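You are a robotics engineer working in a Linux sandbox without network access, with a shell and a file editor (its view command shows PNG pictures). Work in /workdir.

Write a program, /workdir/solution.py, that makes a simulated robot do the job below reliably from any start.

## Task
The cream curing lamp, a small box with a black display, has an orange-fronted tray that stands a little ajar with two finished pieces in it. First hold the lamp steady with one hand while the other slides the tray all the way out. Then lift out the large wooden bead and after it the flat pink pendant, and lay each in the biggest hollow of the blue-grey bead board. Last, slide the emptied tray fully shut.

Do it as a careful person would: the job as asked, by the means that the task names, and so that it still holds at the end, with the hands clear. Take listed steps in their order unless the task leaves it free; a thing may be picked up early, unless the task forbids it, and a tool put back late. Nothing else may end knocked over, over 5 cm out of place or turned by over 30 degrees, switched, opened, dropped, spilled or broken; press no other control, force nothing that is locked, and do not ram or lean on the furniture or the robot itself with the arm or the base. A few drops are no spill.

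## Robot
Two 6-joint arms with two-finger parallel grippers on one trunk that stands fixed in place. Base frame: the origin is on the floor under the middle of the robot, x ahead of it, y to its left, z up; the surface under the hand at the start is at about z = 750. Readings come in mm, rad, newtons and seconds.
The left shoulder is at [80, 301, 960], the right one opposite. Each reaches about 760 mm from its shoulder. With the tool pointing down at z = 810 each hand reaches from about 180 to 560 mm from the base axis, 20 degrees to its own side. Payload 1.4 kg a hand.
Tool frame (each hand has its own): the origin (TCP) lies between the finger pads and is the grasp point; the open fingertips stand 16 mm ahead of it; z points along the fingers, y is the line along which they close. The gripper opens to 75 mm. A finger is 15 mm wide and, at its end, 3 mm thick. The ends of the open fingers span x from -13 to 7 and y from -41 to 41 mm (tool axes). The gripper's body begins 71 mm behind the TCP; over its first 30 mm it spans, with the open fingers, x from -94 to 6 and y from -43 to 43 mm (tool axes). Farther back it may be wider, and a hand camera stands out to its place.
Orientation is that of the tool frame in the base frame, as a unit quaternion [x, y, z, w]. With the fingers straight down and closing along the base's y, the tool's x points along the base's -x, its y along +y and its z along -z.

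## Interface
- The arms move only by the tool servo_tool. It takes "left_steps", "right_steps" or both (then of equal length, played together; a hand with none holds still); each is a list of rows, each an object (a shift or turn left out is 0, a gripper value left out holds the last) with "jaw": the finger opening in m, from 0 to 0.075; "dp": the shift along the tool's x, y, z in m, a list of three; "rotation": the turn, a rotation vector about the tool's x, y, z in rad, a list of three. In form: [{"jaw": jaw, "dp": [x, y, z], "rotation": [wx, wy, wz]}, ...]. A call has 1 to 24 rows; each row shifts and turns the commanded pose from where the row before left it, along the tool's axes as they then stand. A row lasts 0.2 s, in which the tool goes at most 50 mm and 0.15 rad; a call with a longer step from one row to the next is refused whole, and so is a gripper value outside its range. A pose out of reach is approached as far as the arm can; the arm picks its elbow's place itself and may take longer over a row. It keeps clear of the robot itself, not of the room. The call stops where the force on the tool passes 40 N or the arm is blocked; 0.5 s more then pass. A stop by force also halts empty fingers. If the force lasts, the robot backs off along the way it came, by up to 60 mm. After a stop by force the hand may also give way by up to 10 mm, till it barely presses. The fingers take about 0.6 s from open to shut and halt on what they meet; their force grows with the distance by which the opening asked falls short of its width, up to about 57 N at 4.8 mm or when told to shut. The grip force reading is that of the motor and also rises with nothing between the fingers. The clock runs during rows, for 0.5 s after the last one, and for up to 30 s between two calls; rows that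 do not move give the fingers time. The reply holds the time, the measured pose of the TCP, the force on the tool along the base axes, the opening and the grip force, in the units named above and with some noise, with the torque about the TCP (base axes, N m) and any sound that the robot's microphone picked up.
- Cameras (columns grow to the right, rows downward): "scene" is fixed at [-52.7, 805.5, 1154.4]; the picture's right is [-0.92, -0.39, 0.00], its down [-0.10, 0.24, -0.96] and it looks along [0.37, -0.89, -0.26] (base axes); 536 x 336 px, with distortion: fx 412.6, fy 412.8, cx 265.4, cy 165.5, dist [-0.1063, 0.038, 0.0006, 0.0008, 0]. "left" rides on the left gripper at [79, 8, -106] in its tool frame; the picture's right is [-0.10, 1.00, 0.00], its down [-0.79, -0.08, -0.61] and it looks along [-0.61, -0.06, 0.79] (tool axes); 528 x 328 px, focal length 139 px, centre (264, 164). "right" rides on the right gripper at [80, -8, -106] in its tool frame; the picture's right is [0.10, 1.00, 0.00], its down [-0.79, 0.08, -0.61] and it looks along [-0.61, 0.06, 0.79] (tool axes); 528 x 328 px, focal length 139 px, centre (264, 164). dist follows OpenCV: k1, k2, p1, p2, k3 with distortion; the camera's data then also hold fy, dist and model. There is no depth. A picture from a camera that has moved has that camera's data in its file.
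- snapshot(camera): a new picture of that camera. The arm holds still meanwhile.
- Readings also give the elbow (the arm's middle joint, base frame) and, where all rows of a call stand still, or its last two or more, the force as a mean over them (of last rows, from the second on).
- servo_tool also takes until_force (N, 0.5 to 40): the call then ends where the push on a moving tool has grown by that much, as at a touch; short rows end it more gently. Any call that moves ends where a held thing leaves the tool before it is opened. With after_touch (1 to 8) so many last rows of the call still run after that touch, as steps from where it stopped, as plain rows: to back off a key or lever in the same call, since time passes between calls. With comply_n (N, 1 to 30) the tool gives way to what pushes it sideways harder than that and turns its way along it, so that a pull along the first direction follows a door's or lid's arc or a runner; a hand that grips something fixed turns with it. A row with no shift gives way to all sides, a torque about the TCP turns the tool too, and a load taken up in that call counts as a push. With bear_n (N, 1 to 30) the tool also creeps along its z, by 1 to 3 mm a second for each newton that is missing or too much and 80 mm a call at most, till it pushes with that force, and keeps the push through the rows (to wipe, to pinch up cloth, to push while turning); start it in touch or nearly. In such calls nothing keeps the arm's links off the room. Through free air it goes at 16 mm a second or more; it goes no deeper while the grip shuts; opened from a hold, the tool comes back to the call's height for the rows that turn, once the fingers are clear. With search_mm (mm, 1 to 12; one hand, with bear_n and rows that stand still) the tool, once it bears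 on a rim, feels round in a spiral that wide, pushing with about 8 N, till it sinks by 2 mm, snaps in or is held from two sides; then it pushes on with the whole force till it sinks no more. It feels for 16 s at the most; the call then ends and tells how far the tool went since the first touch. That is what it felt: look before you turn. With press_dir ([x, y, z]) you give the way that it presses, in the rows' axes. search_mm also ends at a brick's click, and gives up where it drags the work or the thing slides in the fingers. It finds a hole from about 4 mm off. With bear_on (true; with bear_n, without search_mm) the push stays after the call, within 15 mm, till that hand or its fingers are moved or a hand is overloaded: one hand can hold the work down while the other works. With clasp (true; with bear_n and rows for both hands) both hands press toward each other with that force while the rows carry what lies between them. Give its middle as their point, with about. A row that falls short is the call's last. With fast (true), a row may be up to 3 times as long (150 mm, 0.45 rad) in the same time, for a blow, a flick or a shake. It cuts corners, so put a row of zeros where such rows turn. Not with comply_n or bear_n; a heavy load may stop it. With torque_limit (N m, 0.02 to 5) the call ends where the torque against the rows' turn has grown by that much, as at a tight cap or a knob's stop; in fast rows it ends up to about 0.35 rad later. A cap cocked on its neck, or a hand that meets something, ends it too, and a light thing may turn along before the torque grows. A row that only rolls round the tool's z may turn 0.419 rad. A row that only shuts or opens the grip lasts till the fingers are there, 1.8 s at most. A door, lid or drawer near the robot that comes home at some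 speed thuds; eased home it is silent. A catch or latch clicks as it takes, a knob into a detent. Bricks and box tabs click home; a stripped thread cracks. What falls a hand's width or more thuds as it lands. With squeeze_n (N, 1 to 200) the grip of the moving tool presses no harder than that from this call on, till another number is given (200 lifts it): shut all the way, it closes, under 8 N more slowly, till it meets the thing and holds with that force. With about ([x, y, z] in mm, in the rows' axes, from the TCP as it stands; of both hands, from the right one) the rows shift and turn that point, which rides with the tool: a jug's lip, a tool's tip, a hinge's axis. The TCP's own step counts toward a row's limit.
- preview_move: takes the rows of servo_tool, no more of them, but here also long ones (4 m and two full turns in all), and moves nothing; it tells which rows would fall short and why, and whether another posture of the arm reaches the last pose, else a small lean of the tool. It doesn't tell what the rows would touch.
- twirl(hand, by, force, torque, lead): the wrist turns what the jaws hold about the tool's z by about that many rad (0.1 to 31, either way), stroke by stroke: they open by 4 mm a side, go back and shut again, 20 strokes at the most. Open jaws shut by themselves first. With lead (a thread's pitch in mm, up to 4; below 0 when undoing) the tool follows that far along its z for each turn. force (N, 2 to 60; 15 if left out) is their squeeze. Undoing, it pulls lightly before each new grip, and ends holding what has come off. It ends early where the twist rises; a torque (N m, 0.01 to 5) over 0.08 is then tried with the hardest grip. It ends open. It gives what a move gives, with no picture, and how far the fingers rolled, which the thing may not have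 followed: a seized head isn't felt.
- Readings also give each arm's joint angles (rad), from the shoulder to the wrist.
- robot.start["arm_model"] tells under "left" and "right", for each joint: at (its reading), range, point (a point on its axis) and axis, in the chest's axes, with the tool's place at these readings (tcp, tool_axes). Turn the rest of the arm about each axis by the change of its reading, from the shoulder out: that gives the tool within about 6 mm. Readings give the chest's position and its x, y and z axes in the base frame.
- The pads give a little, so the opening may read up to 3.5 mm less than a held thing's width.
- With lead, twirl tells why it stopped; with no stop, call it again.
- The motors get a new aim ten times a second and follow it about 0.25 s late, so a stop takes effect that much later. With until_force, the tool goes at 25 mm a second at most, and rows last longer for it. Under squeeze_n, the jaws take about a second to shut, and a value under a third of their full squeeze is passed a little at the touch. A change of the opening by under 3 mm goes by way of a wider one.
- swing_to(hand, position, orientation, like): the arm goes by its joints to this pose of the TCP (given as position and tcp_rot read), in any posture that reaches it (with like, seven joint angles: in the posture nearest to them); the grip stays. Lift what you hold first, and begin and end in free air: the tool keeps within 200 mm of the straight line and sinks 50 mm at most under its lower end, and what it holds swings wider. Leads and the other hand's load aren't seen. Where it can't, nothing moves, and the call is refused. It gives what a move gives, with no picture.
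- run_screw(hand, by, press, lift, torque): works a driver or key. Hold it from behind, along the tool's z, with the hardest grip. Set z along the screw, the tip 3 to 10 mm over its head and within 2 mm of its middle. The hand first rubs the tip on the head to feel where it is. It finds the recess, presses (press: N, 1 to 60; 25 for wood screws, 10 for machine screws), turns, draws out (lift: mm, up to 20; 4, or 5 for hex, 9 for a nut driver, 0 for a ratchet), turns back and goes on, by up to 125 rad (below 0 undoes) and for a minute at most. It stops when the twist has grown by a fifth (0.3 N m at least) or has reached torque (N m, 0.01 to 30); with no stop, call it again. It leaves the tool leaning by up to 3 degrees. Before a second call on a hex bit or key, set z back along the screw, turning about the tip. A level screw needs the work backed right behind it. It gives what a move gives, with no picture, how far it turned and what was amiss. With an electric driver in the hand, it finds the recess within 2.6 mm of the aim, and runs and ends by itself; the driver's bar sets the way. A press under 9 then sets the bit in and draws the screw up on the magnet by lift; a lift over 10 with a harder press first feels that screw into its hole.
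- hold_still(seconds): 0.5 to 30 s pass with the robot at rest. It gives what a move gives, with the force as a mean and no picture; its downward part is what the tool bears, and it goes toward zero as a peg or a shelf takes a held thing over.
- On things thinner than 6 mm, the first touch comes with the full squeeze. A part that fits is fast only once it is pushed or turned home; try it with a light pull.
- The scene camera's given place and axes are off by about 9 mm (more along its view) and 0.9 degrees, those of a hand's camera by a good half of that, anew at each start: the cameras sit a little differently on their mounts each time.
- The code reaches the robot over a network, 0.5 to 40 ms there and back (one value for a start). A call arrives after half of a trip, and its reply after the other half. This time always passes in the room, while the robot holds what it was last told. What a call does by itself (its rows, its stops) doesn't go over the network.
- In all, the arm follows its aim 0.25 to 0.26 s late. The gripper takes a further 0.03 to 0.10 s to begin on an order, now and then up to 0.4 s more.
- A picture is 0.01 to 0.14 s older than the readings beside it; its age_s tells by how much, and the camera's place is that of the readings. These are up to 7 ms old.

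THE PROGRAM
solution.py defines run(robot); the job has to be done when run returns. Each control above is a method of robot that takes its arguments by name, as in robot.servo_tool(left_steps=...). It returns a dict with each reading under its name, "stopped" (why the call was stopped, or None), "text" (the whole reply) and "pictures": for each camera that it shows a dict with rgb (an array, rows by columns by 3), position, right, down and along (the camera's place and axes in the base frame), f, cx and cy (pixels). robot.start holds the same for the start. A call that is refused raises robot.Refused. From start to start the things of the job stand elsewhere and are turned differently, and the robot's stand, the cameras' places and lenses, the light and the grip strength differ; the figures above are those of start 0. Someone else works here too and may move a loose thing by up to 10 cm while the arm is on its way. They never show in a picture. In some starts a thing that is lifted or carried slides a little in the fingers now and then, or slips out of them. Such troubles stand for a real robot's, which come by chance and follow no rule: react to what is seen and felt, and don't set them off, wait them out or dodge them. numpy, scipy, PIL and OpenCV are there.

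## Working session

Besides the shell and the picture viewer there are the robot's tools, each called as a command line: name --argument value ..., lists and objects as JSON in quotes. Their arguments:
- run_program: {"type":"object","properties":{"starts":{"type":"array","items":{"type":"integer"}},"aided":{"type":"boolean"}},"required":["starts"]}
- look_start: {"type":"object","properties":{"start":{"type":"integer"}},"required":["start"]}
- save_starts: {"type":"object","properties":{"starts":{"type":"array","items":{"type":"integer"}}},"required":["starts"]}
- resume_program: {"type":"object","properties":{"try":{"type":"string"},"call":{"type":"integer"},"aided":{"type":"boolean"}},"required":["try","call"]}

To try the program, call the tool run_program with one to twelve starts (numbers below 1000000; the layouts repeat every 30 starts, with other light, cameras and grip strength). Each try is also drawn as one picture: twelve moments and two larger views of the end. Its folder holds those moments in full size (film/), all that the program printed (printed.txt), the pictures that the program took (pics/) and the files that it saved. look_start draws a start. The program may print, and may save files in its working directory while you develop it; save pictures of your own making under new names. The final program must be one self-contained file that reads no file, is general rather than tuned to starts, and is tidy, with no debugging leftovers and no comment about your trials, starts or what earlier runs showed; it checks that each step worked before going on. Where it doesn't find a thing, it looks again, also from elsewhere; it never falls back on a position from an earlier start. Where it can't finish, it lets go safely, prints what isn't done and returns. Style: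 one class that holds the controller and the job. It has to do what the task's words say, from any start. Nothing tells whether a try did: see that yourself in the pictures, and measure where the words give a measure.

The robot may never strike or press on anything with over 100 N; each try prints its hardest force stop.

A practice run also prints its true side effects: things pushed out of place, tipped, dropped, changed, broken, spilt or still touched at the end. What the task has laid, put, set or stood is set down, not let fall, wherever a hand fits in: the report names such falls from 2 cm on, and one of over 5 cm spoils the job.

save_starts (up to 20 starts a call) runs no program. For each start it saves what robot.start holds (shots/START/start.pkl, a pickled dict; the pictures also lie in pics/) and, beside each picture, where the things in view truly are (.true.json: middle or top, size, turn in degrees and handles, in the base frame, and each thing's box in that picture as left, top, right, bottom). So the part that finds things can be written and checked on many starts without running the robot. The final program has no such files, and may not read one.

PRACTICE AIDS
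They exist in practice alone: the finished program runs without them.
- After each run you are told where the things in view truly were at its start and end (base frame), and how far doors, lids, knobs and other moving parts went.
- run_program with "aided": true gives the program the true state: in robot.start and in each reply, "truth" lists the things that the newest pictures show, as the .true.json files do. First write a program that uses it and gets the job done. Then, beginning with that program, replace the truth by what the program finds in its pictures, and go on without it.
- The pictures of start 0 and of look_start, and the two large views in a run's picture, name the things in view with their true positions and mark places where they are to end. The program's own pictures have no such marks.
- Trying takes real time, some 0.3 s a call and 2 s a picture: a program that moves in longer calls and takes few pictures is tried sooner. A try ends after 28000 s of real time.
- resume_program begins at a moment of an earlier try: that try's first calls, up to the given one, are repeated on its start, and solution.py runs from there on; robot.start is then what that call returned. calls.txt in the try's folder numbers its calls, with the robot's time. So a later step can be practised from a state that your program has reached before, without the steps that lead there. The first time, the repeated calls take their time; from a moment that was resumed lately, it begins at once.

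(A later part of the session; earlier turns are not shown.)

```bash
cd /workdir && sed -n 1,200p src/c_vision.py
```

```text
# ---------------------------------------------------------------- pictures

def camera_pose(picture):
    return from_axes([picture[key] for key in ("right", "down", "along")], picture["position"])


def project(picture, points):
    """Pixel indices (column, row) of points given in the camera's axes."""
    xy = points[..., :2] / np.maximum(points[..., 2:], 1.0)
    if picture.get("dist") is not None:
        k1, k2, p1, p2, k3 = picture["dist"]
        x, y = np.moveaxis(xy, -1, 0)
        r2 = np.minimum(x * x + y * y, 1.5)
        tangential = np.stack([2 * p1 * x * y + p2 * (r2 + 2 * x * x), p1 * (r2 + 2 * y * y) + 2 * p2 * x * y], -1)
        xy = xy * (1 + r2 * (k1 + r2 * (k2 + r2 * k3)))[..., None] + tangential
    return xy * [picture["f"], picture.get("fy", picture["f"])] + [picture["cx"] - 0.5, picture["cy"] - 0.5]


def sample(image, pixels):
    """The image at the given pixels, 0 outside it."""
    pixels = np.clip(pixels, -9, 9999).astype(np.float32)
    return cv2.remap(image, pixels[..., 0], pixels[..., 1], cv2.INTER_LINEAR)


def channels(rgb):
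    """Images that rise toward the inside of the things that are looked for."""
    rgb = rgb.astype(np.float32)
    grey = rgb.mean(2)
    low, white, high = np.percentile(grey, [75, 85, 92])
    tint = np.log((cv2.GaussianBlur(rgb, (0, 0), 0.7) + 4) / (np.median(rgb[(grey >= low) & (grey <= high)], 0) + 4))
    red, yellow, light = tint[..., 0] - tint[..., 1], tint[..., 1] - tint[..., 2], tint.mean(2)
    slate = ((red + 0.14) ** 2 + (red + yellow + 0.22) ** 2) / 0.16 ** 2 + ((light + 0.7) / 0.65) ** 4
    lit = np.clip((light + 2.0) / 0.6, 0, 1) * np.clip((0.65 - red) / 0.2, 0, 1)
    not_gold = np.clip((0.27 + red - yellow) / 0.14, 0, 1)
    images = {"dark": -grey / white, "black": -0.4 * np.log(grey / white + 0.03), "slate": np.exp(-slate),
              "orange": 0.5 * (rgb[..., 0] - rgb[..., 1]) / (rgb[..., 0] + rgb[..., 1] + 0.3 * white),
              "bead": lit * not_gold * np.clip(np.minimum(red + yellow, 3 * np.minimum(red, yellow)), -0.1, 0.7),
              "pendant": lit * np.clip(np.minimum(red - yellow, 2 * red), -0.1, 0.5),
              "tint": np.dstack([red, yellow, light])}
    return {name: image.astype(np.float32) for name, image in images.items()}


def plan_view(view, plane, radius, cell, image):
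    """A picture laid flat on the z = 0 plane of a frame (given in the camera's axes): values, and where valid."""
    steps = np.arange(-(radius // cell), radius // cell + 1) * cell
    grid = np.dstack([*np.meshgrid(steps, steps), np.zeros((len(steps),) * 2)])
    points = carry(plane, grid)
    pixels = project(view.picture, points)
    return sample(image, pixels), (sample(view.free, pixels) > 0.9) & (points[..., 2] > 20), grid


# An outline is an array of rows: point, direction along the edge, direction toward the inside.

def segment(a, b, inward, count):
    a, b = np.array(a, float), np.array(b, float)
    points = np.linspace(a, b, 2 * count + 1)[1::2]
    return np.hstack([points, np.tile(np.r_[(b - a) / np.linalg.norm(b - a), inward], (count, 1))])


def rectangle(x0, x1, y0, y1, z, corner, spacing):
    along_x, along_y = (round((length - 2 * corner) / spacing) for length in (x1 - x0, y1 - y0))
    return np.vstack([segment((x0 + corner, y, z), (x1 - corner, y, z), (0, side, 0), along_x)
                      for y, side in ((y0, 1), (y1, -1))]
                     + [segment((x, y0 + corner, z), (x, y1 - corner, z), (side, 0, 0), along_y)
                        for x, side in ((x0, 1), (x1, -1))])


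def circle(x, y, radius, z, count):
    angles = np.arange(count) * 2 * np.pi / count
    cos, sin, zero = np.cos(angles), np.sin(angles), 0 * angles
    return np.c_[x + radius * cos, y + radius * sin, z + zero, -sin, cos, zero, -cos, -sin, zero]


def silhouette(box, eye, corner, spacing):
    """The long edges of a box that bound it as seen from the eye."""
    edges = []
    facing = np.array([eye < box[0], eye > box[1]])
    for a in np.flatnonzero(box[1] - box[0] > 20):
        b, c = (a + 1) % 3, (a + 2) % 3
        for i, j in np.ndindex(2, 2):
            if facing[i, b] != facing[j, c]:
                ends = box + [[corner], [-corner]]
                ends[:, b], ends[:, c] = box[i, b], box[j, c]
                inward = box.mean(0) - ends.mean(0)
                edges.append(segment(*ends, inward / np.linalg.norm(inward), round(np.ptp(ends[:, a]) / spacing)))
    return np.vstack(edges)


def finger_outline(jaw):
    z = np.array([14, 5, -5, -15, -25, -35, -45.0])
    outer = np.c_[7 + 0 * z, jaw / 2 + np.array([1.82, 3.95, 5.63, 7.51, 11.69, 15.89, 20.11]), z]
    inner = np.array([[-4.21, 0.14, 12], [-11.57, 0.08, 4], [-20.21, 0.28, -6], [-29.32, 0.97, -16],
                      [-39.03, 1.69, -26]]) + [0, jaw / 2, 0]
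    finger = np.vstack([segment(a, b, (0, side, 0), 3)
                        for line, side in ((outer, -1), (inner, 1)) for a, b in zip(line, line[1:])]
                       + [segment((7, jaw / 2 + 0.7, 11.78), (7, jaw / 2 + 1.7, 11.78), (0, 0, -1), 2)])
    return [("dark", np.vstack([finger, finger * np.tile([1, -1, 1], 3)]), 1.0)]


def lamp_outline(eye, fine):
    """Marks on the lamp's top, as (channel, outline, weight)."""
    marks = [("dark" if fine else "black", rectangle(*DISPLAY, LAMP_TOP - 0.25, 2, 3.7), 0.7),
             ("dark", circle(*START_KEY, LAMP_TOP + 1, 16), 1.0),
             ("dark", np.vstack([circle(*screw, LAMP_TOP - 0.3, 8) for screw in SCREWS]), 0.5)]
    return marks + [("dark", rectangle(*DISPLAY_FRAME, LAMP_TOP, 3, 4.2), 1.0)] * fine


def panel_outline(eye, travel):
    edges = silhouette(slid(PANEL, travel), eye, 2, 7)
    hidden = behind_box(edges[:, :3], eye, LAMP_BODY + [[2], [-2]]) | behind_box(edges[:, :3], eye, slid(PAN, travel))
    return edges[~hidden]


def board_outline(eye, fine):
    rims = [rectangle(*hollow, BOARD_TOP, 6, 9) for hollow in [BIG_HOLLOW, *SMALL_HOLLOWS]]
    rims.append(rectangle(-60, 70, *GROOVES[2:], BOARD_TOP, 0, 11)[:24])
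    return [("black", silhouette(block(BOARD, 0, BOARD_TOP), eye, 16, 9), 0.5), ("black", np.vstack(rims), 0.5)]


def edge_profiles(view, frame, channel, outline, offsets):
    """Pixels of an outline, their inward normals, and the channel's slope at offsets along these."""
    pixels, along, inward = (project(view.picture, carry(frame, outline[:, :3] + 0.1 * direction))
                             for direction in (0, outline[:, 3:6], outline[:, 6:9]))
    along = (along - pixels) / (np.linalg.norm(along - pixels, axis=1, keepdims=True) + 1e-12)
    normals = along[:, ::-1] * [-1, 1]
    normals *= np.sign((normals * (inward - pixels)).sum(1, keepdims=True))
    lines = pixels[:, None] + offsets[:, None] * normals[:, None]
    values = np.mean([map_coordinates(view.channels[channel], (lines + k * along[:, None]).T[::-1], order=1,
                                      mode="nearest").T for k in (-0.8, 0.0, 0.8)], 0)
    return pixels, normals, 2 * gaussian_filter1d(values, 1.0, axis=1, order=1)


def in_view(view, frame, points):
    points = carry(frame, points)
    return (sample(view.free, project(view.picture, points)[None])[0] > 0.9) & (points[:, 2] > 20)


def find_edges(view, frame, channel, outline, reach):
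    """The strongest edge within reach of each outline point: its pixel, normal and contrast."""
    offsets = np.arange(-reach - 1.5, reach + 1.51, 0.5)
    pixels, normals, slope = edge_profiles(view, frame, channel, outline, offsets)
    peak = (slope >= np.roll(slope, 1, 1)) & (slope >= np.roll(slope, -1, 1)) & (np.abs(offsets) <= reach)
    score = np.where(peak, slope * np.exp(-0.5 * (offsets / reach) ** 2), 0)
    best = score.argmax(1).clip(1, len(offsets) - 2)
    a, b, c = (slope[np.arange(len(outline)), best + k] for k in (-1, 0, 1))
    shift = offsets[best] + 0.5 * np.clip(0.5 * (a - c) / np.minimum(a - 2 * b + c, -1e-9), -1, 1)
    return pixels + shift[:, None] * normals, normals, np.where(score.max(1) > 0.012, b, 0)


def fit_outline(view, frame, outlines, reaches, spread, travel=None, masked=True):
    """Refine a thing's pose in the camera's axes (and the tray's travel) till its outlines lie on edges."""
    first, prior = frame, np.diag(1 / np.r_[[spread[0]] * 3, [spread[1]] * 3, 10.0] ** 2)
    for reach in reaches:
        eye = local(frame, (0, 0, 0))
        groups = outlines(eye, reach <= 2)
        sliding = panel_outline(eye, travel) if travel is not None else np.zeros((0, 9))
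        groups = groups + [("orange", sliding, 1.0)] * bool(len(sliding))
        found = [find_edges(view, frame, channel, outline, reach) for channel, outline, _ in groups]
        targets, normals, contrast = (np.concatenate(part) for part in zip(*found))
        points = np.vstack([outline[:, :3] for _, outline, _ in groups])
        trust = np.concatenate([np.full(len(outline), weight) for _, outline, weight in groups])
        trust *= in_view(view, frame, points) if masked else 1.0
        slides = np.arange(len(points)) >= len(points) - len(sliding)
        for _ in range(4):
            seen = carry(frame, points)
            miss = ((targets - project(view.picture, seen)) * normals).sum(1)
            depth = np.maximum(seen[:, 2:], 1.0)
            pull = np.c_[normals, -(normals * seen[:, :2] / depth).sum(1)] * view.picture["f"] / depth @ frame[:3, :3]
            rows = np.c_[pull, np.cross(points, pull), -pull[:, 1] * slides]
            weights = trust * np.minimum(contrast / 0.06, 1) / (1 + (miss / (0.35 * reach)) ** 2) / 0.6 ** 2
            information = rows.T @ (rows * weights[:, None]) + prior
            step = np.linalg.solve(information, rows.T @ (weights * miss) + prior @ np.r_[twist_between(frame, first), 0])
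            frame = frame @ from_twist(step)
            if travel is not None:
                travel += step[6]
                points[slides, 1] -= step[6]
    good = trust * ((contrast > 0.02) & (np.abs(miss) < 0.6))
    covariance = np.linalg.inv(information)
    tray_seen = good[slides].sum() >= max(10, 0.5 * trust[slides].sum()) and covariance[6, 6] < 2.0 ** 2
    return SimpleNamespace(frame=frame, covariance=covariance[:6, :6], travel=travel if tray_seen else None,
                           support=good[~slides].sum(), expected=trust[~slides].sum(),
                           quality=good[~slides].sum() / max(trust[~slides].sum(), 1))


def rough_travel(view, frame):
    """The tray's travel at which the orange front fits the picture best."""
    eye, scores = local(frame, (0, 0, 0)), []
    travels = np.arange(-3, TRAY_STROKE + 5, 1.5)
    for travel in travels:
        outline = panel_outline(eye, travel)
        slope = edge_profiles(view, frame, "orange", outline, np.arange(-2, 2.1, 0.5))[2] if len(outline) else None
        scores.append(0 if slope is None else (slope[:, 2:7].max(1) * in_view(view, frame, outline[:, :3])).sum())
    return travels[np.argmax(scores)]


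def pattern(thing, x, y):
    """How dark the top of the lamp or board is at x, y, and how much each place counts."""
    if thing == "lamp":
```

```bash
cd /workdir && sed -n 19,50p offline.py | cut -c1-240; grep "see .* board" runs/035_start151/dev.txt | awk '{print $1,$4,$6,$7,$8}' | tr '\n' ';' | cut -c1-1500
```

```text
def draw(view,fits,s=2):
    im=view.picture['rgb'].copy(); im[view.free<.5]=(im[view.free<.5]*.6+[60,0,0]).astype(np.uint8)
    im=cv2.resize(im,None,fx=s,fy=s,interpolation=cv2.INTER_CUBIC)
    for thing,f in fits:
        eye=local(f.frame,(0,0,0)); O=[o for _,o,_ in (lamp_outline if thing=='lamp' else board_outline)(eye,True)]
        if f.travel is not None: O.append(panel_outline(eye,f.travel))
        for x in (project(view.picture,carry(f.frame,np.vstack(O)[:,:3]))+.5)*s:
            if abs(x).max()<5000: cv2.circle(im,(int(x[0]),int(x[1])),1,(0,255,0),-1)
    return im
def replay(run):
    log=pickle.load(open(f'/workdir/runs/{run}/log.pkl','rb'))
    J=TrayJob(SimpleNamespace(start=log[0][2]))
    for i,(n,k,r) in enumerate(log):
        J.read(r)
        for c,p in r.get('pictures',{}).items(): yield J,i,J.make_view(c,p),r
def entries(run):
    """yield J,i,kind,args,reply,last view with the logged filter state"""
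    log=pickle.load(open(f'/workdir/runs/{run}/log.pkl','rb'))
    J=TrayJob(SimpleNamespace(start=log[0][2])); last=None; J.truth=[]
    for i,(n,k,r) in enumerate(log):
        if n in('state','note','piece'):
            J.state=r['state'].copy(); J.travel=r['travel']; J.covariance=r['cov'].copy(); J.found=set(r['found'])
        else:
            J.read(r)
            for c,p in r.get('pictures',{}).items():
                st=J.state.copy(),J.covariance.copy(); last=J.make_view(c,p); J.state,J.covariance=st; J.truth=r.get('truth',[])
        yield J,i,n,k,r,last
[3 scene -- 0.30/29/0.05/d0 ;[4 right OK 0.77/67/0.53/d0 ;[5 left -- 0.68/47/0.40/d5 ;[12 right -- 0.66/69/0.50/d7 ;[17 right -- 0.56/59/0.36/d3 ;[20 right -- 0.62/65/0.39/d3 ;[24 right -- 0.54/56/0.40/d0 ;[28 right -- 0.38/40/0.07/d0 ;[31 right OK 0.77/81/0.48/d0 ;[35 right -- 0.63/59/0.45/d6 ;[40 right -- 0.56/52/0.48/d9 ;[43 right -- 0.61/63/0.46/d1 ;[47 right OK 0.72/76/0.47/d3 ;[100 left -- 0.69/35/0.27/d7 ;[168 left OK 0.86/64/0.54/d6 ;[191 right OK 0.72/68/0.52/d3 ;[194 right OK 0.72/61/0.58/d3 ;[209 right -- 0.63/63/0.49/d3 ;[218 left -- 0.00/0/0.00/d0 ;[258 left OK 0.83/82/0.50/d5 ;[262 left OK 0.81/74/0.49/d1 ;[284 left -- 0.69/58/0.55/d4 ;[321 right OK 0.74/74/0.54/d3 ;[328 right -- 0.66/64/0.53/d3 ;
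```

```bash
cd /workdir && ls && wc -l src/*.py && cat mk.sh && cat src/a_head.py src/b_geom.py
```

```text
__pycache__
ba.py
base.py
br.sh
cam.py
crop.py
dev.py
e1.py
e10.py
e11.py
e2.py
e3.py
e4.py
e5.py
e6.py
e7.py
e8.py
e9.py
ed.py
fake.py
fb.py
fit.py
fk.sh
g.py
kin.py
m1.py
m2.py
m3.py
mk.sh
mont.py
offline.py
pc.sh
pics
plot.py
probe1.py
res.sh
runs
sh.sh
shots
solution.py
src
src_bak1
src_bak2
src_bak3
src_bak4
src_bak5
src_bak6
start0
t.py
t1.py
t10.py
t11.py
t12.py
t13.py
t14.py
t15.py
t16.py
t17.py
t18.py
t19.py
t1b.py
t2.py
t20.py
t21.py
t22.py
t23.py
t24.py
t25.py
t26.py
t27.py
t28.py
t29.py
t3.py
t30.py
t31.py
t32.py
t33.py
t34.py
t35.py
t36.py
t37.py
t38.py
t39.py
t4.py
t40.py
t41.py
t42.py
t43.py
t44.py
t45.py
t46.py
t47.py
t48.py
t49.py
t5.py
t50.py
t51.py
t52.py
t53.py
t54.py
t6.py
t7.py
t8.py
t9.py
tab.py
   67 src/a_head.py
  200 src/b_geom.py
  320 src/c_vision.py
  267 src/d_est.py
  228 src/e_move.py
  261 src/f_tray.py
  304 src/g_piece.py
    4 src/z_tail.py
 1651 total
cat src/[a-y]_*.py dev.py $1 > solution.py; python3 -m py_compile solution.py
"""Open the curing lamp's tray, lay its bead and pendant in the bead board, and shut it again.

Known outlines (fingers, lamp, board) are fitted to the pictures.  A Kalman filter turns these
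fits into the places of the lamp and the board and into the errors of joints and camera mounts.
Hand poses come from a random search over reach and clearance.  Units are mm and rad.
"""
from types import SimpleNamespace

import cv2
import numpy as np
from scipy.ndimage import gaussian_filter1d, map_coordinates
from scipy.spatial.transform import Rotation

DEG = np.pi / 180
TABLE = 750.0
HANDS = ("left", "right")
OTHER = {"left": "right", "right": "left"}
JOINTS = [0, 1, 3, 4, 5, 6]

# The beam that carries the arms, and the post that it sits on.
BEAM = np.array([[-90.0, -440.0, 788.0], [152.0, 440.0, 854.0]])
POST = np.array([[-45.0, -40.0, 0.0], [45.0, 40.0, 1600.0]])

# Lamp frame: on the table under the lamp's middle; the tray slides out along -y.
LAMP_TOP = 79.0
DISPLAY_FRAME = (-50.35, 6.39, -43.34, -16.54)
DISPLAY = (-46.37, 2.33, -39.27, -20.73)
LAMP_MARKS = [(-22.0, -30.0, LAMP_TOP + 1), (40.0, -30.0, LAMP_TOP + 1), (0.0, 40.0, LAMP_TOP + 1)]
START_KEY = (40.0, -30.0, 9.16)
SCREWS = [(x, y, 3.9) for x in (-63.05, 63.05) for y in (-48.0, 48.0)]
LAMP_BODY = np.array([[-75.0, -60.0, 0.0], [75.0, 60.0, LAMP_TOP]])
PANEL = np.array([[-64.2, -64.16, 11.8], [64.2, -60.84, 57.1]])
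KNOB = np.array([[-8.0, -85.0, 26.0], [8.0, -64.0, 42.0]])
PAN = np.array([[-57.0, -61.0, 11.0], [57.0, 45.0, 20.0]])
PAN_FLOOR = (-52.0, 52.0, -55.0, 43.0)
TRAY_FLOOR = 14.0
TRAY_STROKE = 95.0

# Board frame: on the table under the board's middle; the hollows lie toward +y.
BOARD_TOP = 15.0
BOARD = (-135.0, 135.0, -93.5, 93.5)
BIG_HOLLOW = (-58.5, 58.5, -1.4, 77.9)
SMALL_HOLLOWS = [(*x, *y) for x in ((-119.5, -63.0), (63.0, 119.5)) for y in ((-1.0, 40.1), (44.7, 86.0))]
GROOVES = (-122.0, 122.0, -74.2, -21.3)
HOLLOW_FLOOR = 4.0
BIG_FLOOR = (-54.5, 54.5, 13.8, 75.8)
TOPS = {"lamp": LAMP_TOP, "board": BOARD_TOP}

# Width; height and radius of the coloured part; how far above its rest the fingertips aim to grip it.
PIECES = {"bead": SimpleNamespace(width=19.0, middle=7.0, radius=9.2, lift=4.0),
          "pendant": SimpleNamespace(width=27.0, middle=4.0, radius=11.7, lift=0.5)}

# Height of the fingertips on the way from place to place: above the lamp and the jars.
TRANSIT = TABLE + 108.0
# Where a hand camera sees best, past its fingers: the angle downward from its axis.
SIGHT = -0.47
# With the elbow bent by less than this, the forearm is slow to follow its motor.
STRETCHED = 0.7
HOOK_JAW = 40.0
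SQUEEZE = 12.0
LEANS = np.linspace(-0.1, 0.6, 8)
# A plan that costs more than this is out of reach or too tight.
COST_LIMIT = 12.0

# Slices of the filter's state.
STATE = {"left joints": slice(0, 6), "right joints": slice(6, 12), "left": slice(12, 18),
         "right": slice(18, 24), "scene": slice(24, 30), "lamp": slice(30, 36), "board": slice(36, 42)}


# ---------------------------------------------------------------- geometry

def pose(x=0.0, y=0.0, z=0.0, yaw=0.0, pitch=0.0, roll=0.0):
    """4x4 poses from numbers or arrays."""
    v = np.stack(np.broadcast_arrays(x, y, z, yaw, pitch, roll), -1).astype(float)
    frames = np.zeros(v.shape[:-1] + (4, 4))
    turns = Rotation.from_euler("ZYX", v[..., 3:].reshape(-1, 3)).as_matrix()
    frames[..., :3, :3] = turns.reshape(v.shape[:-1] + (3, 3))
    frames[..., :3, 3] = v[..., :3]
    frames[..., 3, 3] = 1.0
    return frames


def from_axes(axes, origin):
    frame = pose(*origin)
    frame[:3, :3] = Rotation.from_matrix(np.transpose(axes)).as_matrix()
    return frame


def from_twist(twist):
    return from_axes(Rotation.from_rotvec(twist[3:6]).as_matrix().T, twist[:3])


def twist_between(a, b):
    """Shift and rotation vector that lead from pose a to pose b, in a's axes."""
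    step = np.linalg.solve(a, b)
    return np.r_[step[:3, 3], Rotation.from_matrix(step[:3, :3]).as_rotvec()]


def carry(frame, points):
    """Points given in a frame (or in a stack of frames), expressed in its parent."""
    points = np.asarray(points, float)
    origin = frame[..., :3, 3]
    return points @ np.swapaxes(frame[..., :3, :3], -1, -2) + (origin[..., None, :] if points.ndim > 1 else origin)


def local(frame, points):
    return (np.asarray(points, float) - frame[:3, 3]) @ frame[:3, :3]


def wrap(angle):
    return (angle + np.pi) % (2 * np.pi) - np.pi


def within(area, x, y, grow=0.0):
    return (x > area[0] - grow) & (x < area[1] + grow) & (y > area[2] - grow) & (y < area[3] + grow)


def block(area, bottom, top):
    return np.array([[area[0], area[2], bottom], [area[1], area[3], top]])


def resting(on, thing, x, y, z):
    """A place for a piece: what it lies on, and where in that thing's frame."""
    return SimpleNamespace(on=on, thing=thing, at=np.array([x, y, z], float), loop=None, room=None)


def slid(box, travel):
    return box - [0.0, travel, 0.0]


def box_distance(points, box, rounding=0.0):
    """Signed distance of points from a box with rounded edges."""
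    out = np.abs(points - box.mean(0)) - ((box[1] - box[0]) / 2 - rounding)
    return np.linalg.norm(np.maximum(out, 0), axis=-1) + np.minimum(out.max(-1), 0) - rounding


def behind_box(points, eye, box):
    """Whether the box stands between each point and the eye."""
    ray = eye - points + 1e-9
    a, b = (box[0] - points) / ray, (box[1] - points) / ray
    enter, leave = np.minimum(a, b).max(-1), np.maximum(a, b).min(-1)
    return (enter < leave) & (leave > 0.01) & (enter < 1)


# ---------------------------------------------------------------- arms

def arm_model(start, hand):
    model = start["arm_model"][hand]
    chest = from_axes(start["chest axes"], start["chest position"])
    points = carry(chest, np.array(model["point"])[JOINTS])
    axes = np.array(model["axis"])[JOINTS] @ chest[:3, :3].T
    axes /= np.linalg.norm(axes, axis=1, keepdims=True)
    screws = np.zeros((6, 4, 4))
    screws[:, :3, :3] = np.cross(np.eye(3), axes[:, None])
    screws[:, :3, 3] = np.cross(points, axes)
    return SimpleNamespace(at=np.array(model["at"])[JOINTS], limits=np.array(model["range"])[JOINTS].T,
                           points=points, axes=axes, screws=screws, base=points[0, :2],
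                           tool=chest @ from_axes(model["tool_axes"], model["tcp"]))


def forward(arm, q):
    """Tool pose, joint points and joint axes at the angles q (..., 6)."""
    frame = np.broadcast_to(np.eye(4), q.shape[:-1] + (4, 4))
    points, axes = [], []
    for i, screw in enumerate(arm.screws):
        points.append(carry(frame, arm.points[i]))
        axes.append(frame[..., :3, :3] @ arm.axes[i])
        angle = (q[..., i] - arm.at[i])[..., None, None]
        frame = frame @ (np.eye(4) + np.sin(angle) * screw + (1 - np.cos(angle)) * (screw @ screw))
    return frame @ arm.tool, np.stack(points, -2), np.stack(axes, -2)


def inverse(arm, goal, q=None, margin=0.0):
    """Joint angles for tool poses (..., 4, 4), and how far they miss."""
    if q is None:
        wrist = carry(goal, WRIST)[..., :2] - arm.base
        azimuth = np.arctan2(wrist[..., 1], wrist[..., 0])
        roll = wrap(azimuth - np.arctan2(-goal[..., 1, 0], -goal[..., 0, 0]))
        q = np.zeros(azimuth.shape + (6,)) + [0.0, 0.6, 1.3, 1.1, np.pi / 2, 0.0]
        q[..., 0], q[..., 5] = azimuth * arm.axes[0, 2], roll * arm.axes[0, 2]
    for _ in range(14):
        q = np.clip(q, arm.limits[0] + margin, arm.limits[1] - margin)
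        tool, points, axes = forward(arm, q)
        turn = np.cross(tool[..., :3, :3], goal[..., :3, :3], axis=-2).sum(-1) / 2
        error = np.concatenate([goal[..., :3, 3] - tool[..., :3, 3], 200 * turn], -1)
        rows = np.concatenate([np.cross(axes, tool[..., None, :3, 3] - points), 200 * axes], -1)
        step = np.linalg.solve(rows @ np.swapaxes(rows, -1, -2) + 60 * np.eye(6), rows @ error[..., None])[..., 0]
        reached, q = q, q + step / np.maximum(1, np.abs(step).max(-1, keepdims=True) / 0.4)
    return reached, np.linalg.norm(error, axis=-1)


def joint_lags(arm, q):
    """By how much the joints trail their command: by friction, either way, and by the arm's weight."""
    reach = np.linalg.norm(forward(arm, q)[0][:2, 3] - arm.base)
    drag = np.array([0.2, 0.15 + reach / 900, 0.05 + reach / 1600, 0.2, 0.25, 0.25])
    sag = np.array([0.0, 0.0, -reach / 2500, 0.0, 0.0, 0.0])
    return drag * DEG, sag * DEG


def joint_errors(arm, q):
    """Covariance of errors of the joints that turn the tool by some degrees, yet shift it by millimetres only."""
    tool, points, axes = forward(arm, q)
    shifts = np.cross(axes, tool[:3, 3] - points) / 7.0
    return np.linalg.inv(shifts @ shifts.T + np.eye(6) / (2 * DEG) ** 2)


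def eased(steps):
    """Shares of a way of so many steps that set off and arrive slowly."""
    return (1 - np.cos(np.linspace(0, np.pi, int(1.3 * steps) + 2)[1:])) / 2


# Tool frame: the wrist centre, and the middle of the rounded fingertips.
WRIST = (-44.0, 0.0, -166.0)
TIP = (1.5, 0.0, 11.0)
TIP_RADIUS = 5.0
# Sections of a finger: z, x of its sloping edge, thickness.
FINGER = np.array([[16, -1, 2.5], [12, -4.2, 3], [4, -11.6, 4.2], [-6, -20.2, 5.8], [-16, -29.3, 8],
                   [-26, -39, 12], [-40, -60, 18], [-50, -90, 23], [-68, -90, 30]])
# Spheres (x, y, z, radius) that cover the gripper's body, the wrist and the camera.
HAND_SPHERES = np.array([[x, y, -73, 24] for x in (-72, -44, -16) for y in (-32, 0, 32)]
                        + [[-44, 0, -115, 35], [-44, 0, -150, 35], [10, 0, -133, 14], [35, 0, -133, 14],
                           [58, 0, -133, 14], [82, 0, -122, 27]], float)
ARM_RADII = np.r_[HAND_SPHERES[:, 3], 40, 40, 40, 52, 42, 42, 42, 48, 42, 44]


def finger_points(jaw, count=16):
    """Points along the four long edges of both fingers, shaped (2, n, 3)."""
    z = 16 - 84 * np.linspace(0, 1, count) ** 1.7
    slope, thick = (np.interp(-z, -FINGER[:, 0], FINGER[:, i]) for i in (1, 2))
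    flat = np.interp(z, [12, 16], [7, 4])
    finger = np.vstack([np.c_[x, jaw / 2 + y, z] for x in (flat, slope) for y in (0 * z, thick)])
    return np.stack([finger, finger * [1, -1, 1]])


def arm_spheres(arm, q):
    """Centres of the spheres, of ARM_RADII, that cover an arm but for its fingertips."""
    tool, points, axes = forward(arm, q)
    shoulder, elbow, pitch = (points[..., i, :] for i in (1, 2, 3))
    links = [a + t * (b - a) for a, b in ((shoulder, elbow), (elbow, pitch)) for t in (0.25, 0.5, 0.75, 1.0)]
    motors = [carry(tool, WRIST) + reach * axes[..., 4, :] for reach in (0.0, 50.0)]
    return np.concatenate([carry(tool, HAND_SPHERES[:, :3]), np.stack(links + motors, -2)], -2)


def tool_pose(x, y, z, yaw, lean=0.0, tilt=0.0, point=TIP):
    """The tool with a point of it at x, y, z: fingers down, camera looking toward yaw, leaning that way."""
    return pose(x, y, z, yaw, -lean, tilt) @ np.diag([-1.0, 1, -1, 1]) @ pose(*(-np.array(point)))


def raised(goal, height=TRANSIT):
    """The tool straight above a pose, with its fingertips at that height."""
    return pose(z=height - carry(goal, TIP)[..., 2]) @ goal


def slant(goal):
    return np.arccos(np.clip(-goal[..., 2, 2], -1, 1))


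def crowding(gap, wanted):
    """Cost of a clearance: none from the wanted gap on, too much at touch."""
    return 1.5 * COST_LIMIT * (np.maximum(wanted - gap, 0) / wanted) ** 2


def arm_gap(spheres, others):
    """Least distance of an arm from the other in one or more postures; the robot keeps more room round the wrists."""
    radii, others = ARM_RADII + np.r_[np.zeros(len(ARM_RADII) - 3), 18, 18, 18], others.reshape(-1, 3)
    squares = (spheres ** 2).sum(-1)[..., None] + (others ** 2).sum(-1) - 2 * spheres @ others.T
    return (np.sqrt(np.maximum(squares, 0)) - radii[:, None] - np.resize(radii, len(others))).min((-1, -2))
```

```bash
cd /workdir && cat src/c_vision.py
```

```text
# ---------------------------------------------------------------- pictures

def camera_pose(picture):
    return from_axes([picture[key] for key in ("right", "down", "along")], picture["position"])


def project(picture, points):
    """Pixel indices (column, row) of points given in the camera's axes."""
    xy = points[..., :2] / np.maximum(points[..., 2:], 1.0)
    if picture.get("dist") is not None:
        k1, k2, p1, p2, k3 = picture["dist"]
        x, y = np.moveaxis(xy, -1, 0)
        r2 = np.minimum(x * x + y * y, 1.5)
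        tangential = np.stack([2 * p1 * x * y + p2 * (r2 + 2 * x * x), p1 * (r2 + 2 * y * y) + 2 * p2 * x * y], -1)
        xy = xy * (1 + r2 * (k1 + r2 * (k2 + r2 * k3)))[..., None] + tangential
    return xy * [picture["f"], picture.get("fy", picture["f"])] + [picture["cx"] - 0.5, picture["cy"] - 0.5]


def sample(image, pixels):
    """The image at the given pixels, 0 outside it."""
    pixels = np.clip(pixels, -9, 9999).astype(np.float32)
    return cv2.remap(image, pixels[..., 0], pixels[..., 1], cv2.INTER_LINEAR)


def channels(rgb):
    """Images that rise toward the inside of the things that are looked for."""
    rgb = rgb.astype(np.float32)
    grey = rgb.mean(2)
    low, white, high = np.percentile(grey, [75, 85, 92])
    tint = np.log((cv2.GaussianBlur(rgb, (0, 0), 0.7) + 4) / (np.median(rgb[(grey >= low) & (grey <= high)], 0) + 4))
    red, yellow, light = tint[..., 0] - tint[..., 1], tint[..., 1] - tint[..., 2], tint.mean(2)
    slate = ((red + 0.14) ** 2 + (red + yellow + 0.22) ** 2) / 0.16 ** 2 + ((light + 0.7) / 0.65) ** 4
    lit = np.clip((light + 2.0) / 0.6, 0, 1) * np.clip((0.65 - red) / 0.2, 0, 1)
    not_gold = np.clip((0.27 + red - yellow) / 0.14, 0, 1)
    images = {"dark": -grey / white, "black": -0.4 * np.log(grey / white + 0.03), "slate": np.exp(-slate),
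              "orange": 0.5 * (rgb[..., 0] - rgb[..., 1]) / (rgb[..., 0] + rgb[..., 1] + 0.3 * white),
              "bead": lit * not_gold * np.clip(np.minimum(red + yellow, 3 * np.minimum(red, yellow)), -0.1, 0.7),
              "pendant": lit * np.clip(np.minimum(red - yellow, 2 * red), -0.1, 0.5),
              "tint": np.dstack([red, yellow, light])}
    return {name: image.astype(np.float32) for name, image in images.items()}


def plan_view(view, plane, radius, cell, image):
    """A picture laid flat on the z = 0 plane of a frame (given in the camera's axes): values, and where valid."""
    steps = np.arange(-(radius // cell), radius // cell + 1) * cell
    grid = np.dstack([*np.meshgrid(steps, steps), np.zeros((len(steps),) * 2)])
    points = carry(plane, grid)
    pixels = project(view.picture, points)
    return sample(image, pixels), (sample(view.free, pixels) > 0.9) & (points[..., 2] > 20), grid


# An outline is an array of rows: point, direction along the edge, direction toward the inside.

def segment(a, b, inward, count):
    a, b = np.array(a, float), np.array(b, float)
    points = np.linspace(a, b, 2 * count + 1)[1::2]
    return np.hstack([points, np.tile(np.r_[(b - a) / np.linalg.norm(b - a), inward], (count, 1))])


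def rectangle(x0, x1, y0, y1, z, corner, spacing):
    along_x, along_y = (round((length - 2 * corner) / spacing) for length in (x1 - x0, y1 - y0))
    return np.vstack([segment((x0 + corner, y, z), (x1 - corner, y, z), (0, side, 0), along_x)
                      for y, side in ((y0, 1), (y1, -1))]
                     + [segment((x, y0 + corner, z), (x, y1 - corner, z), (side, 0, 0), along_y)
                        for x, side in ((x0, 1), (x1, -1))])


def circle(x, y, radius, z, count):
    angles = np.arange(count) * 2 * np.pi / count
    cos, sin, zero = np.cos(angles), np.sin(angles), 0 * angles
    return np.c_[x + radius * cos, y + radius * sin, z + zero, -sin, cos, zero, -cos, -sin, zero]


def silhouette(box, eye, corner, spacing):
    """The long edges of a box that bound it as seen from the eye."""
    edges = []
    facing = np.array([eye < box[0], eye > box[1]])
    for a in np.flatnonzero(box[1] - box[0] > 20):
        b, c = (a + 1) % 3, (a + 2) % 3
        for i, j in np.ndindex(2, 2):
            if facing[i, b] != facing[j, c]:
                ends = box + [[corner], [-corner]]
                ends[:, b], ends[:, c] = box[i, b], box[j, c]
                inward = box.mean(0) - ends.mean(0)
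                edges.append(segment(*ends, inward / np.linalg.norm(inward), round(np.ptp(ends[:, a]) / spacing)))
    return np.vstack(edges)


def finger_outline(jaw):
    z = np.array([14, 5, -5, -15, -25, -35, -45.0])
    outer = np.c_[7 + 0 * z, jaw / 2 + np.array([1.82, 3.95, 5.63, 7.51, 11.69, 15.89, 20.11]), z]
    inner = np.array([[-4.21, 0.14, 12], [-11.57, 0.08, 4], [-20.21, 0.28, -6], [-29.32, 0.97, -16],
                      [-39.03, 1.69, -26]]) + [0, jaw / 2, 0]
    finger = np.vstack([segment(a, b, (0, side, 0), 3)
                        for line, side in ((outer, -1), (inner, 1)) for a, b in zip(line, line[1:])]
                       + [segment((7, jaw / 2 + 0.7, 11.78), (7, jaw / 2 + 1.7, 11.78), (0, 0, -1), 2)])
    return [("dark", np.vstack([finger, finger * np.tile([1, -1, 1], 3)]), 1.0)]


def lamp_outline(eye, fine):
    """Marks on the lamp's top, as (channel, outline, weight)."""
    marks = [("dark" if fine else "black", rectangle(*DISPLAY, LAMP_TOP - 0.25, 2, 3.7), 0.7),
             ("dark", circle(*START_KEY, LAMP_TOP + 1, 16), 1.0),
             ("dark", np.vstack([circle(*screw, LAMP_TOP - 0.3, 8) for screw in SCREWS]), 0.5)]
    return marks + [("dark", rectangle(*DISPLAY_FRAME, LAMP_TOP, 3, 4.2), 1.0)] * fine


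def panel_outline(eye, travel):
    edges = silhouette(slid(PANEL, travel), eye, 2, 7)
    hidden = behind_box(edges[:, :3], eye, LAMP_BODY + [[2], [-2]]) | behind_box(edges[:, :3], eye, slid(PAN, travel))
    return edges[~hidden]


def board_outline(eye, fine):
    rims = [rectangle(*hollow, BOARD_TOP, 6, 9) for hollow in [BIG_HOLLOW, *SMALL_HOLLOWS]]
    rims.append(rectangle(-60, 70, *GROOVES[2:], BOARD_TOP, 0, 11)[:24])
    return [("black", silhouette(block(BOARD, 0, BOARD_TOP), eye, 16, 9), 0.5), ("black", np.vstack(rims), 0.5)]


def edge_profiles(view, frame, channel, outline, offsets):
    """Pixels of an outline, their inward normals, and the channel's slope at offsets along these."""
    pixels, along, inward = (project(view.picture, carry(frame, outline[:, :3] + 0.1 * direction))
                             for direction in (0, outline[:, 3:6], outline[:, 6:9]))
    along = (along - pixels) / (np.linalg.norm(along - pixels, axis=1, keepdims=True) + 1e-12)
    normals = along[:, ::-1] * [-1, 1]
    normals *= np.sign((normals * (inward - pixels)).sum(1, keepdims=True))
    lines = pixels[:, None] + offsets[:, None] * normals[:, None]
    values = np.mean([map_coordinates(view.channels[channel], (lines + k * along[:, None]).T[::-1], order=1,
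                                      mode="nearest").T for k in (-0.8, 0.0, 0.8)], 0)
    return pixels, normals, 2 * gaussian_filter1d(values, 1.0, axis=1, order=1)


def in_view(view, frame, points):
    points = carry(frame, points)
    return (sample(view.free, project(view.picture, points)[None])[0] > 0.9) & (points[:, 2] > 20)


def find_edges(view, frame, channel, outline, reach):
    """The strongest edge within reach of each outline point: its pixel, normal and contrast."""
    offsets = np.arange(-reach - 1.5, reach + 1.51, 0.5)
    pixels, normals, slope = edge_profiles(view, frame, channel, outline, offsets)
    peak = (slope >= np.roll(slope, 1, 1)) & (slope >= np.roll(slope, -1, 1)) & (np.abs(offsets) <= reach)
    score = np.where(peak, slope * np.exp(-0.5 * (offsets / reach) ** 2), 0)
    best = score.argmax(1).clip(1, len(offsets) - 2)
    a, b, c = (slope[np.arange(len(outline)), best + k] for k in (-1, 0, 1))
    shift = offsets[best] + 0.5 * np.clip(0.5 * (a - c) / np.minimum(a - 2 * b + c, -1e-9), -1, 1)
    return pixels + shift[:, None] * normals, normals, np.where(score.max(1) > 0.012, b, 0)


def fit_outline(view, frame, outlines, reaches, spread, travel=None, masked=True):
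    """Refine a thing's pose in the camera's axes (and the tray's travel) till its outlines lie on edges."""
    first, prior = frame, np.diag(1 / np.r_[[spread[0]] * 3, [spread[1]] * 3, 10.0] ** 2)
    for reach in reaches:
        eye = local(frame, (0, 0, 0))
        groups = outlines(eye, reach <= 2)
        sliding = panel_outline(eye, travel) if travel is not None else np.zeros((0, 9))
        groups = groups + [("orange", sliding, 1.0)] * bool(len(sliding))
        found = [find_edges(view, frame, channel, outline, reach) for channel, outline, _ in groups]
        targets, normals, contrast = (np.concatenate(part) for part in zip(*found))
        points = np.vstack([outline[:, :3] for _, outline, _ in groups])
        trust = np.concatenate([np.full(len(outline), weight) for _, outline, weight in groups])
        trust *= in_view(view, frame, points) if masked else 1.0
        slides = np.arange(len(points)) >= len(points) - len(sliding)
        for _ in range(4):
            seen = carry(frame, points)
            miss = ((targets - project(view.picture, seen)) * normals).sum(1)
            depth = np.maximum(seen[:, 2:], 1.0)
            pull = np.c_[normals, -(normals * seen[:, :2] / depth).sum(1)] * view.picture["f"] / depth @ frame[:3, :3]
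            rows = np.c_[pull, np.cross(points, pull), -pull[:, 1] * slides]
            weights = trust * np.minimum(contrast / 0.06, 1) / (1 + (miss / (0.35 * reach)) ** 2) / 0.6 ** 2
            information = rows.T @ (rows * weights[:, None]) + prior
            step = np.linalg.solve(information, rows.T @ (weights * miss) + prior @ np.r_[twist_between(frame, first), 0])
            frame = frame @ from_twist(step)
            if travel is not None:
                travel += step[6]
                points[slides, 1] -= step[6]
    good = trust * ((contrast > 0.02) & (np.abs(miss) < 0.6))
    covariance = np.linalg.inv(information)
    tray_seen = good[slides].sum() >= max(10, 0.5 * trust[slides].sum()) and covariance[6, 6] < 2.0 ** 2
    return SimpleNamespace(frame=frame, covariance=covariance[:6, :6], travel=travel if tray_seen else None,
                           support=good[~slides].sum(), expected=trust[~slides].sum(),
                           quality=good[~slides].sum() / max(trust[~slides].sum(), 1))


def rough_travel(view, frame):
    """The tray's travel at which the orange front fits the picture best."""
    eye, scores = local(frame, (0, 0, 0)), []
    travels = np.arange(-3, TRAY_STROKE + 5, 1.5)
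    for travel in travels:
        outline = panel_outline(eye, travel)
        slope = edge_profiles(view, frame, "orange", outline, np.arange(-2, 2.1, 0.5))[2] if len(outline) else None
        scores.append(0 if slope is None else (slope[:, 2:7].max(1) * in_view(view, frame, outline[:, :3])).sum())
    return travels[np.argmax(scores)]


def pattern(thing, x, y):
    """How dark the top of the lamp or board is at x, y, and how much each place counts."""
    if thing == "lamp":
        dark = 0.5 * within(DISPLAY_FRAME, x, y) + 0.5 * within(DISPLAY, x, y)
        key = np.hypot(x - START_KEY[0], y - START_KEY[1]) < START_KEY[2]
        return dark + 0.8 * key, within((-68, 68, -54, 50), x, y)
    dark = within(BOARD, x, y) + 0.2 * sum(within(part, x, y) for part in [BIG_HOLLOW, GROOVES, *SMALL_HOLLOWS])
    return dark, within(BOARD, x, y, 20)


def likeness(view, frame, thing):
    """Correlation of a thing's top with its pattern; for the lamp, the lesser of display and key."""
    top, x, y = (LAMP_TOP, 66, 52) if thing == "lamp" else (BOARD_TOP, 129, 90)
    image, valid, grid = plan_view(view, frame @ pose(z=top), x, 1.5, view.channels["dark" if thing == "lamp" else "black"])
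    dark = pattern(thing, grid[..., 0], grid[..., 1])[0].astype(np.float32)
    valid &= np.abs(grid[..., 1]) < y
    if thing == "board" and valid.any():
        valid &= np.abs(image - np.median(image[valid])) < 0.22

    def blur(values, sigma):
        return cv2.GaussianBlur(values * valid, (0, 0), sigma) / (cv2.GaussianBlur(np.float32(valid), (0, 0), sigma) + 1e-6)

    a, b = (blur(values, 1.2) - blur(values, 12 if thing == "lamp" else 5) for values in (image, dark))
    scores = []
    for part in (grid[..., 0] < 18, grid[..., 0] > 18) if thing == "lamp" else (np.abs(grid[..., 1]) < y,):
        use = part & valid
        shown = use[part & (dark > 0)].mean() > 0.4
        scores.append((a * b)[use].sum() / np.sqrt((a * a)[use].sum() * (b * b)[use].sum() + 1e-9) if shown else 0.0)
    return min(scores)


def match_pattern(view, plane, thing, radius, count):
    """The best few poses (x, y, yaw in the plane) of a thing's pattern, by masked correlation."""
    cell, half, channel = (3.5, 91, "dark") if thing == "lamp" else (6.0, 192, "slate")
    image, valid, grid = plan_view(view, plane, radius + half, cell, view.channels[channel])
    valid = valid.astype(np.float32)
    image = cv2.GaussianBlur(image * valid, (0, 0), 0.8) / (cv2.GaussianBlur(valid, (0, 0), 0.8) + 1e-6) + 0.6 * (thing == "lamp")
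    n = round(half / cell)
    x, y = np.meshgrid(*[np.arange(-n, n + 1) * cell] * 2)
    yaws, scores = np.arange(0, 360, 6) * DEG, []
    for yaw in yaws:
        dark, weight = (part.astype(np.float32) for part in
                        pattern(thing, x * np.cos(yaw) + y * np.sin(yaw), y * np.cos(yaw) - x * np.sin(yaw)))
        dark = cv2.GaussianBlur(dark, (0, 0), 0.9)
        dark -= (dark * weight).sum() / weight.sum()
        size, a, aa, b, bb, ab = (cv2.matchTemplate(valid * image ** i, weight * dark ** j, cv2.TM_CCORR)
                                  for i, j in ((0, 0), (1, 0), (2, 0), (0, 1), (0, 2), (1, 1)))
        size = np.maximum(size, 1)
        spread = (np.maximum(aa - a * a / size, 0) + 0.004 * size) * (weight * dark ** 2).sum()
        scores.append((ab - a * b / size) / np.sqrt(spread) * (np.maximum(bb, 1e-6) / (weight * dark ** 2).sum()) ** -0.25)
    scores, grid, found = np.array(scores), grid[n:-n, n:-n], []
    for _ in range(count):
        k, i, j = np.unravel_index(scores.argmax(), scores.shape)
        if scores[k, i, j] < 0.45:
            break
        found.append(pose(*grid[i, j], yaws[k]))
        near = np.linalg.norm(grid - grid[i, j], axis=-1) < 40
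        scores[(np.abs(wrap(yaws - yaws[k])) < 0.6)[:, None, None] & near] = 0
    return found


def colour_spots(view, plane, name, radius):
    """Places in a plane where a piece's colour stands out from the surroundings, the clearest first."""
    cell, width = 2.0, PIECES[name].width
    image, valid, grid = plan_view(view, plane, radius, cell, view.channels[name])
    inner, outer = (cv2.GaussianBlur(image * valid, (0, 0), share * width / cell) for share in (0.25, 0.7))
    score = (inner - outer) * valid
    peaks = (score > 0.04) & (score == cv2.dilate(score, np.ones((7, 7))))
    return grid[peaks][np.argsort(-score[peaks])]


def measure_piece(view, plane, name):
    """The middle (in the camera's axes) of the piece near a plane's origin; None if something else is there."""
    size = PIECES[name].radius
    if name == "bead":
        # A bead looks alike from all sides: face the plane toward the camera.
        sight = plane[:3, 3] / np.linalg.norm(plane[:3, 3])
        across = np.cross([0, 1, 0], sight) / np.hypot(sight[0], sight[2])
        plane = from_axes([across, np.cross(sight, across), sight], plane[:3, 3])
    spokes, radii = circle(0, 0, 1, 0, 32)[:, :3], np.arange(0, 1.9, 0.04)
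    x, y = spokes[:, :2].T
    # The outline's terms: shift, radius, and the oval look of a tilted piece.
    rows, stiffness = np.c_[x, y, 1 + 0 * x, x * x - y * y, 2 * x * y], np.diag([0, 0, 0, 1, 1]) * (99 if name == "bead" else 0.6)
    for _ in range(4):
        pixels = project(view.picture, carry(plane, size * radii[:, None] * spokes[:, None]))
        values, valid = sample(view.channels[name], pixels), sample(view.free, pixels) > 0.9
        drop = -gaussian_filter1d(values, 2.0, axis=1, order=1) / 0.04 * np.exp(-0.5 * ((radii - 1) / 0.45) ** 2)
        edges, strength = radii[drop.argmax(1)], drop.max(1) * valid[:, radii < 1.15].all(1)
        fit = np.array([0, 0, np.median(edges), 0, 0])
        for spread in (0.5, 0.3, 0.15, 0.1):
            weights = np.clip(strength, 1e-6, 0.6) / (1 + ((edges - rows @ fit) / spread) ** 2) ** 2
            fit = np.linalg.solve(rows.T @ (rows * weights[:, None]) + stiffness, rows.T @ (weights * edges))
        plane = plane @ pose(*np.clip(size * fit[:2], -size, size))
    oval = np.hypot(*fit[3:])
    inner, outer = radii < max(0.7 - oval, 0.3), radii > 1.45
    inside, outside = np.median(values[:, inner]), np.median(values[:, outer])
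    on_outline = np.mean((np.abs(edges - rows @ fit) < 0.16) & (strength > 0.2))
    tint = sample(view.channels["tint"], pixels)
    (red, _, light), shading = np.median(tint[:, inner], (0, 1)), tint[:, inner, 2].std()
    view.shapes = getattr(view, 'shapes', []) + [(name, inside, outside, fit[2], on_outline, oval, red, shading)]  #DEV
    shape = 0.9 < fit[2] + oval < 1.4 and oval < 0.4 and on_outline > 0.72
    colour = inside > 0.15 and inside - outside > 0.11 and red < 0.35 and np.mean(tint[:, outer, 0] < 0.09) > 0.55
    # Wood is reddish, shaded and rather dark; resin is even.
    surface = red + min(shading, 0.2) / 2 - light / 8 > 0.195 if name == "bead" else shading < 0.12
    return plane[:3, 3] if shape and colour and surface else None


def loop_heading(view, plane):
    """Where in its plane the golden loop stands out from the pendant at the origin."""
    angles = np.arange(0, 360, 10) * DEG
    rings = np.array([np.c_[radius * np.cos(angles), radius * np.sin(angles), 0 * angles] for radius in (16.5, 18, 19.5)])
    gold = sample(view.channels["tint"][..., 1].copy(), project(view.picture, carry(plane, rings))).mean(0)
    return angles[(gaussian_filter1d(gold, 0.8, mode="wrap") - gaussian_filter1d(gold, 3, mode="wrap")).argmax()]


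def bare_table(view, plane, radius, cell, spared):
    """How far each cell of a grid on the table is from anything but plain table and a spared disc in its middle."""
    tint, valid, grid = plan_view(view, plane, radius, cell, view.channels["tint"])
    light = tint[..., 2].copy()
    edges = np.abs(cv2.GaussianBlur(light, (0, 0), 2 / cell) - cv2.GaussianBlur(light, (0, 0), 6 / cell))
    bare = valid & (edges < 0.045) & (light > -0.6) & (np.abs(tint[..., :2]).max(2) < 0.1)
    bare |= np.linalg.norm(grid, axis=-1) < spared
    return cell * cv2.distanceTransform(np.pad(np.uint8(bare), 1), cv2.DIST_L2, 5)[1:-1, 1:-1]
```

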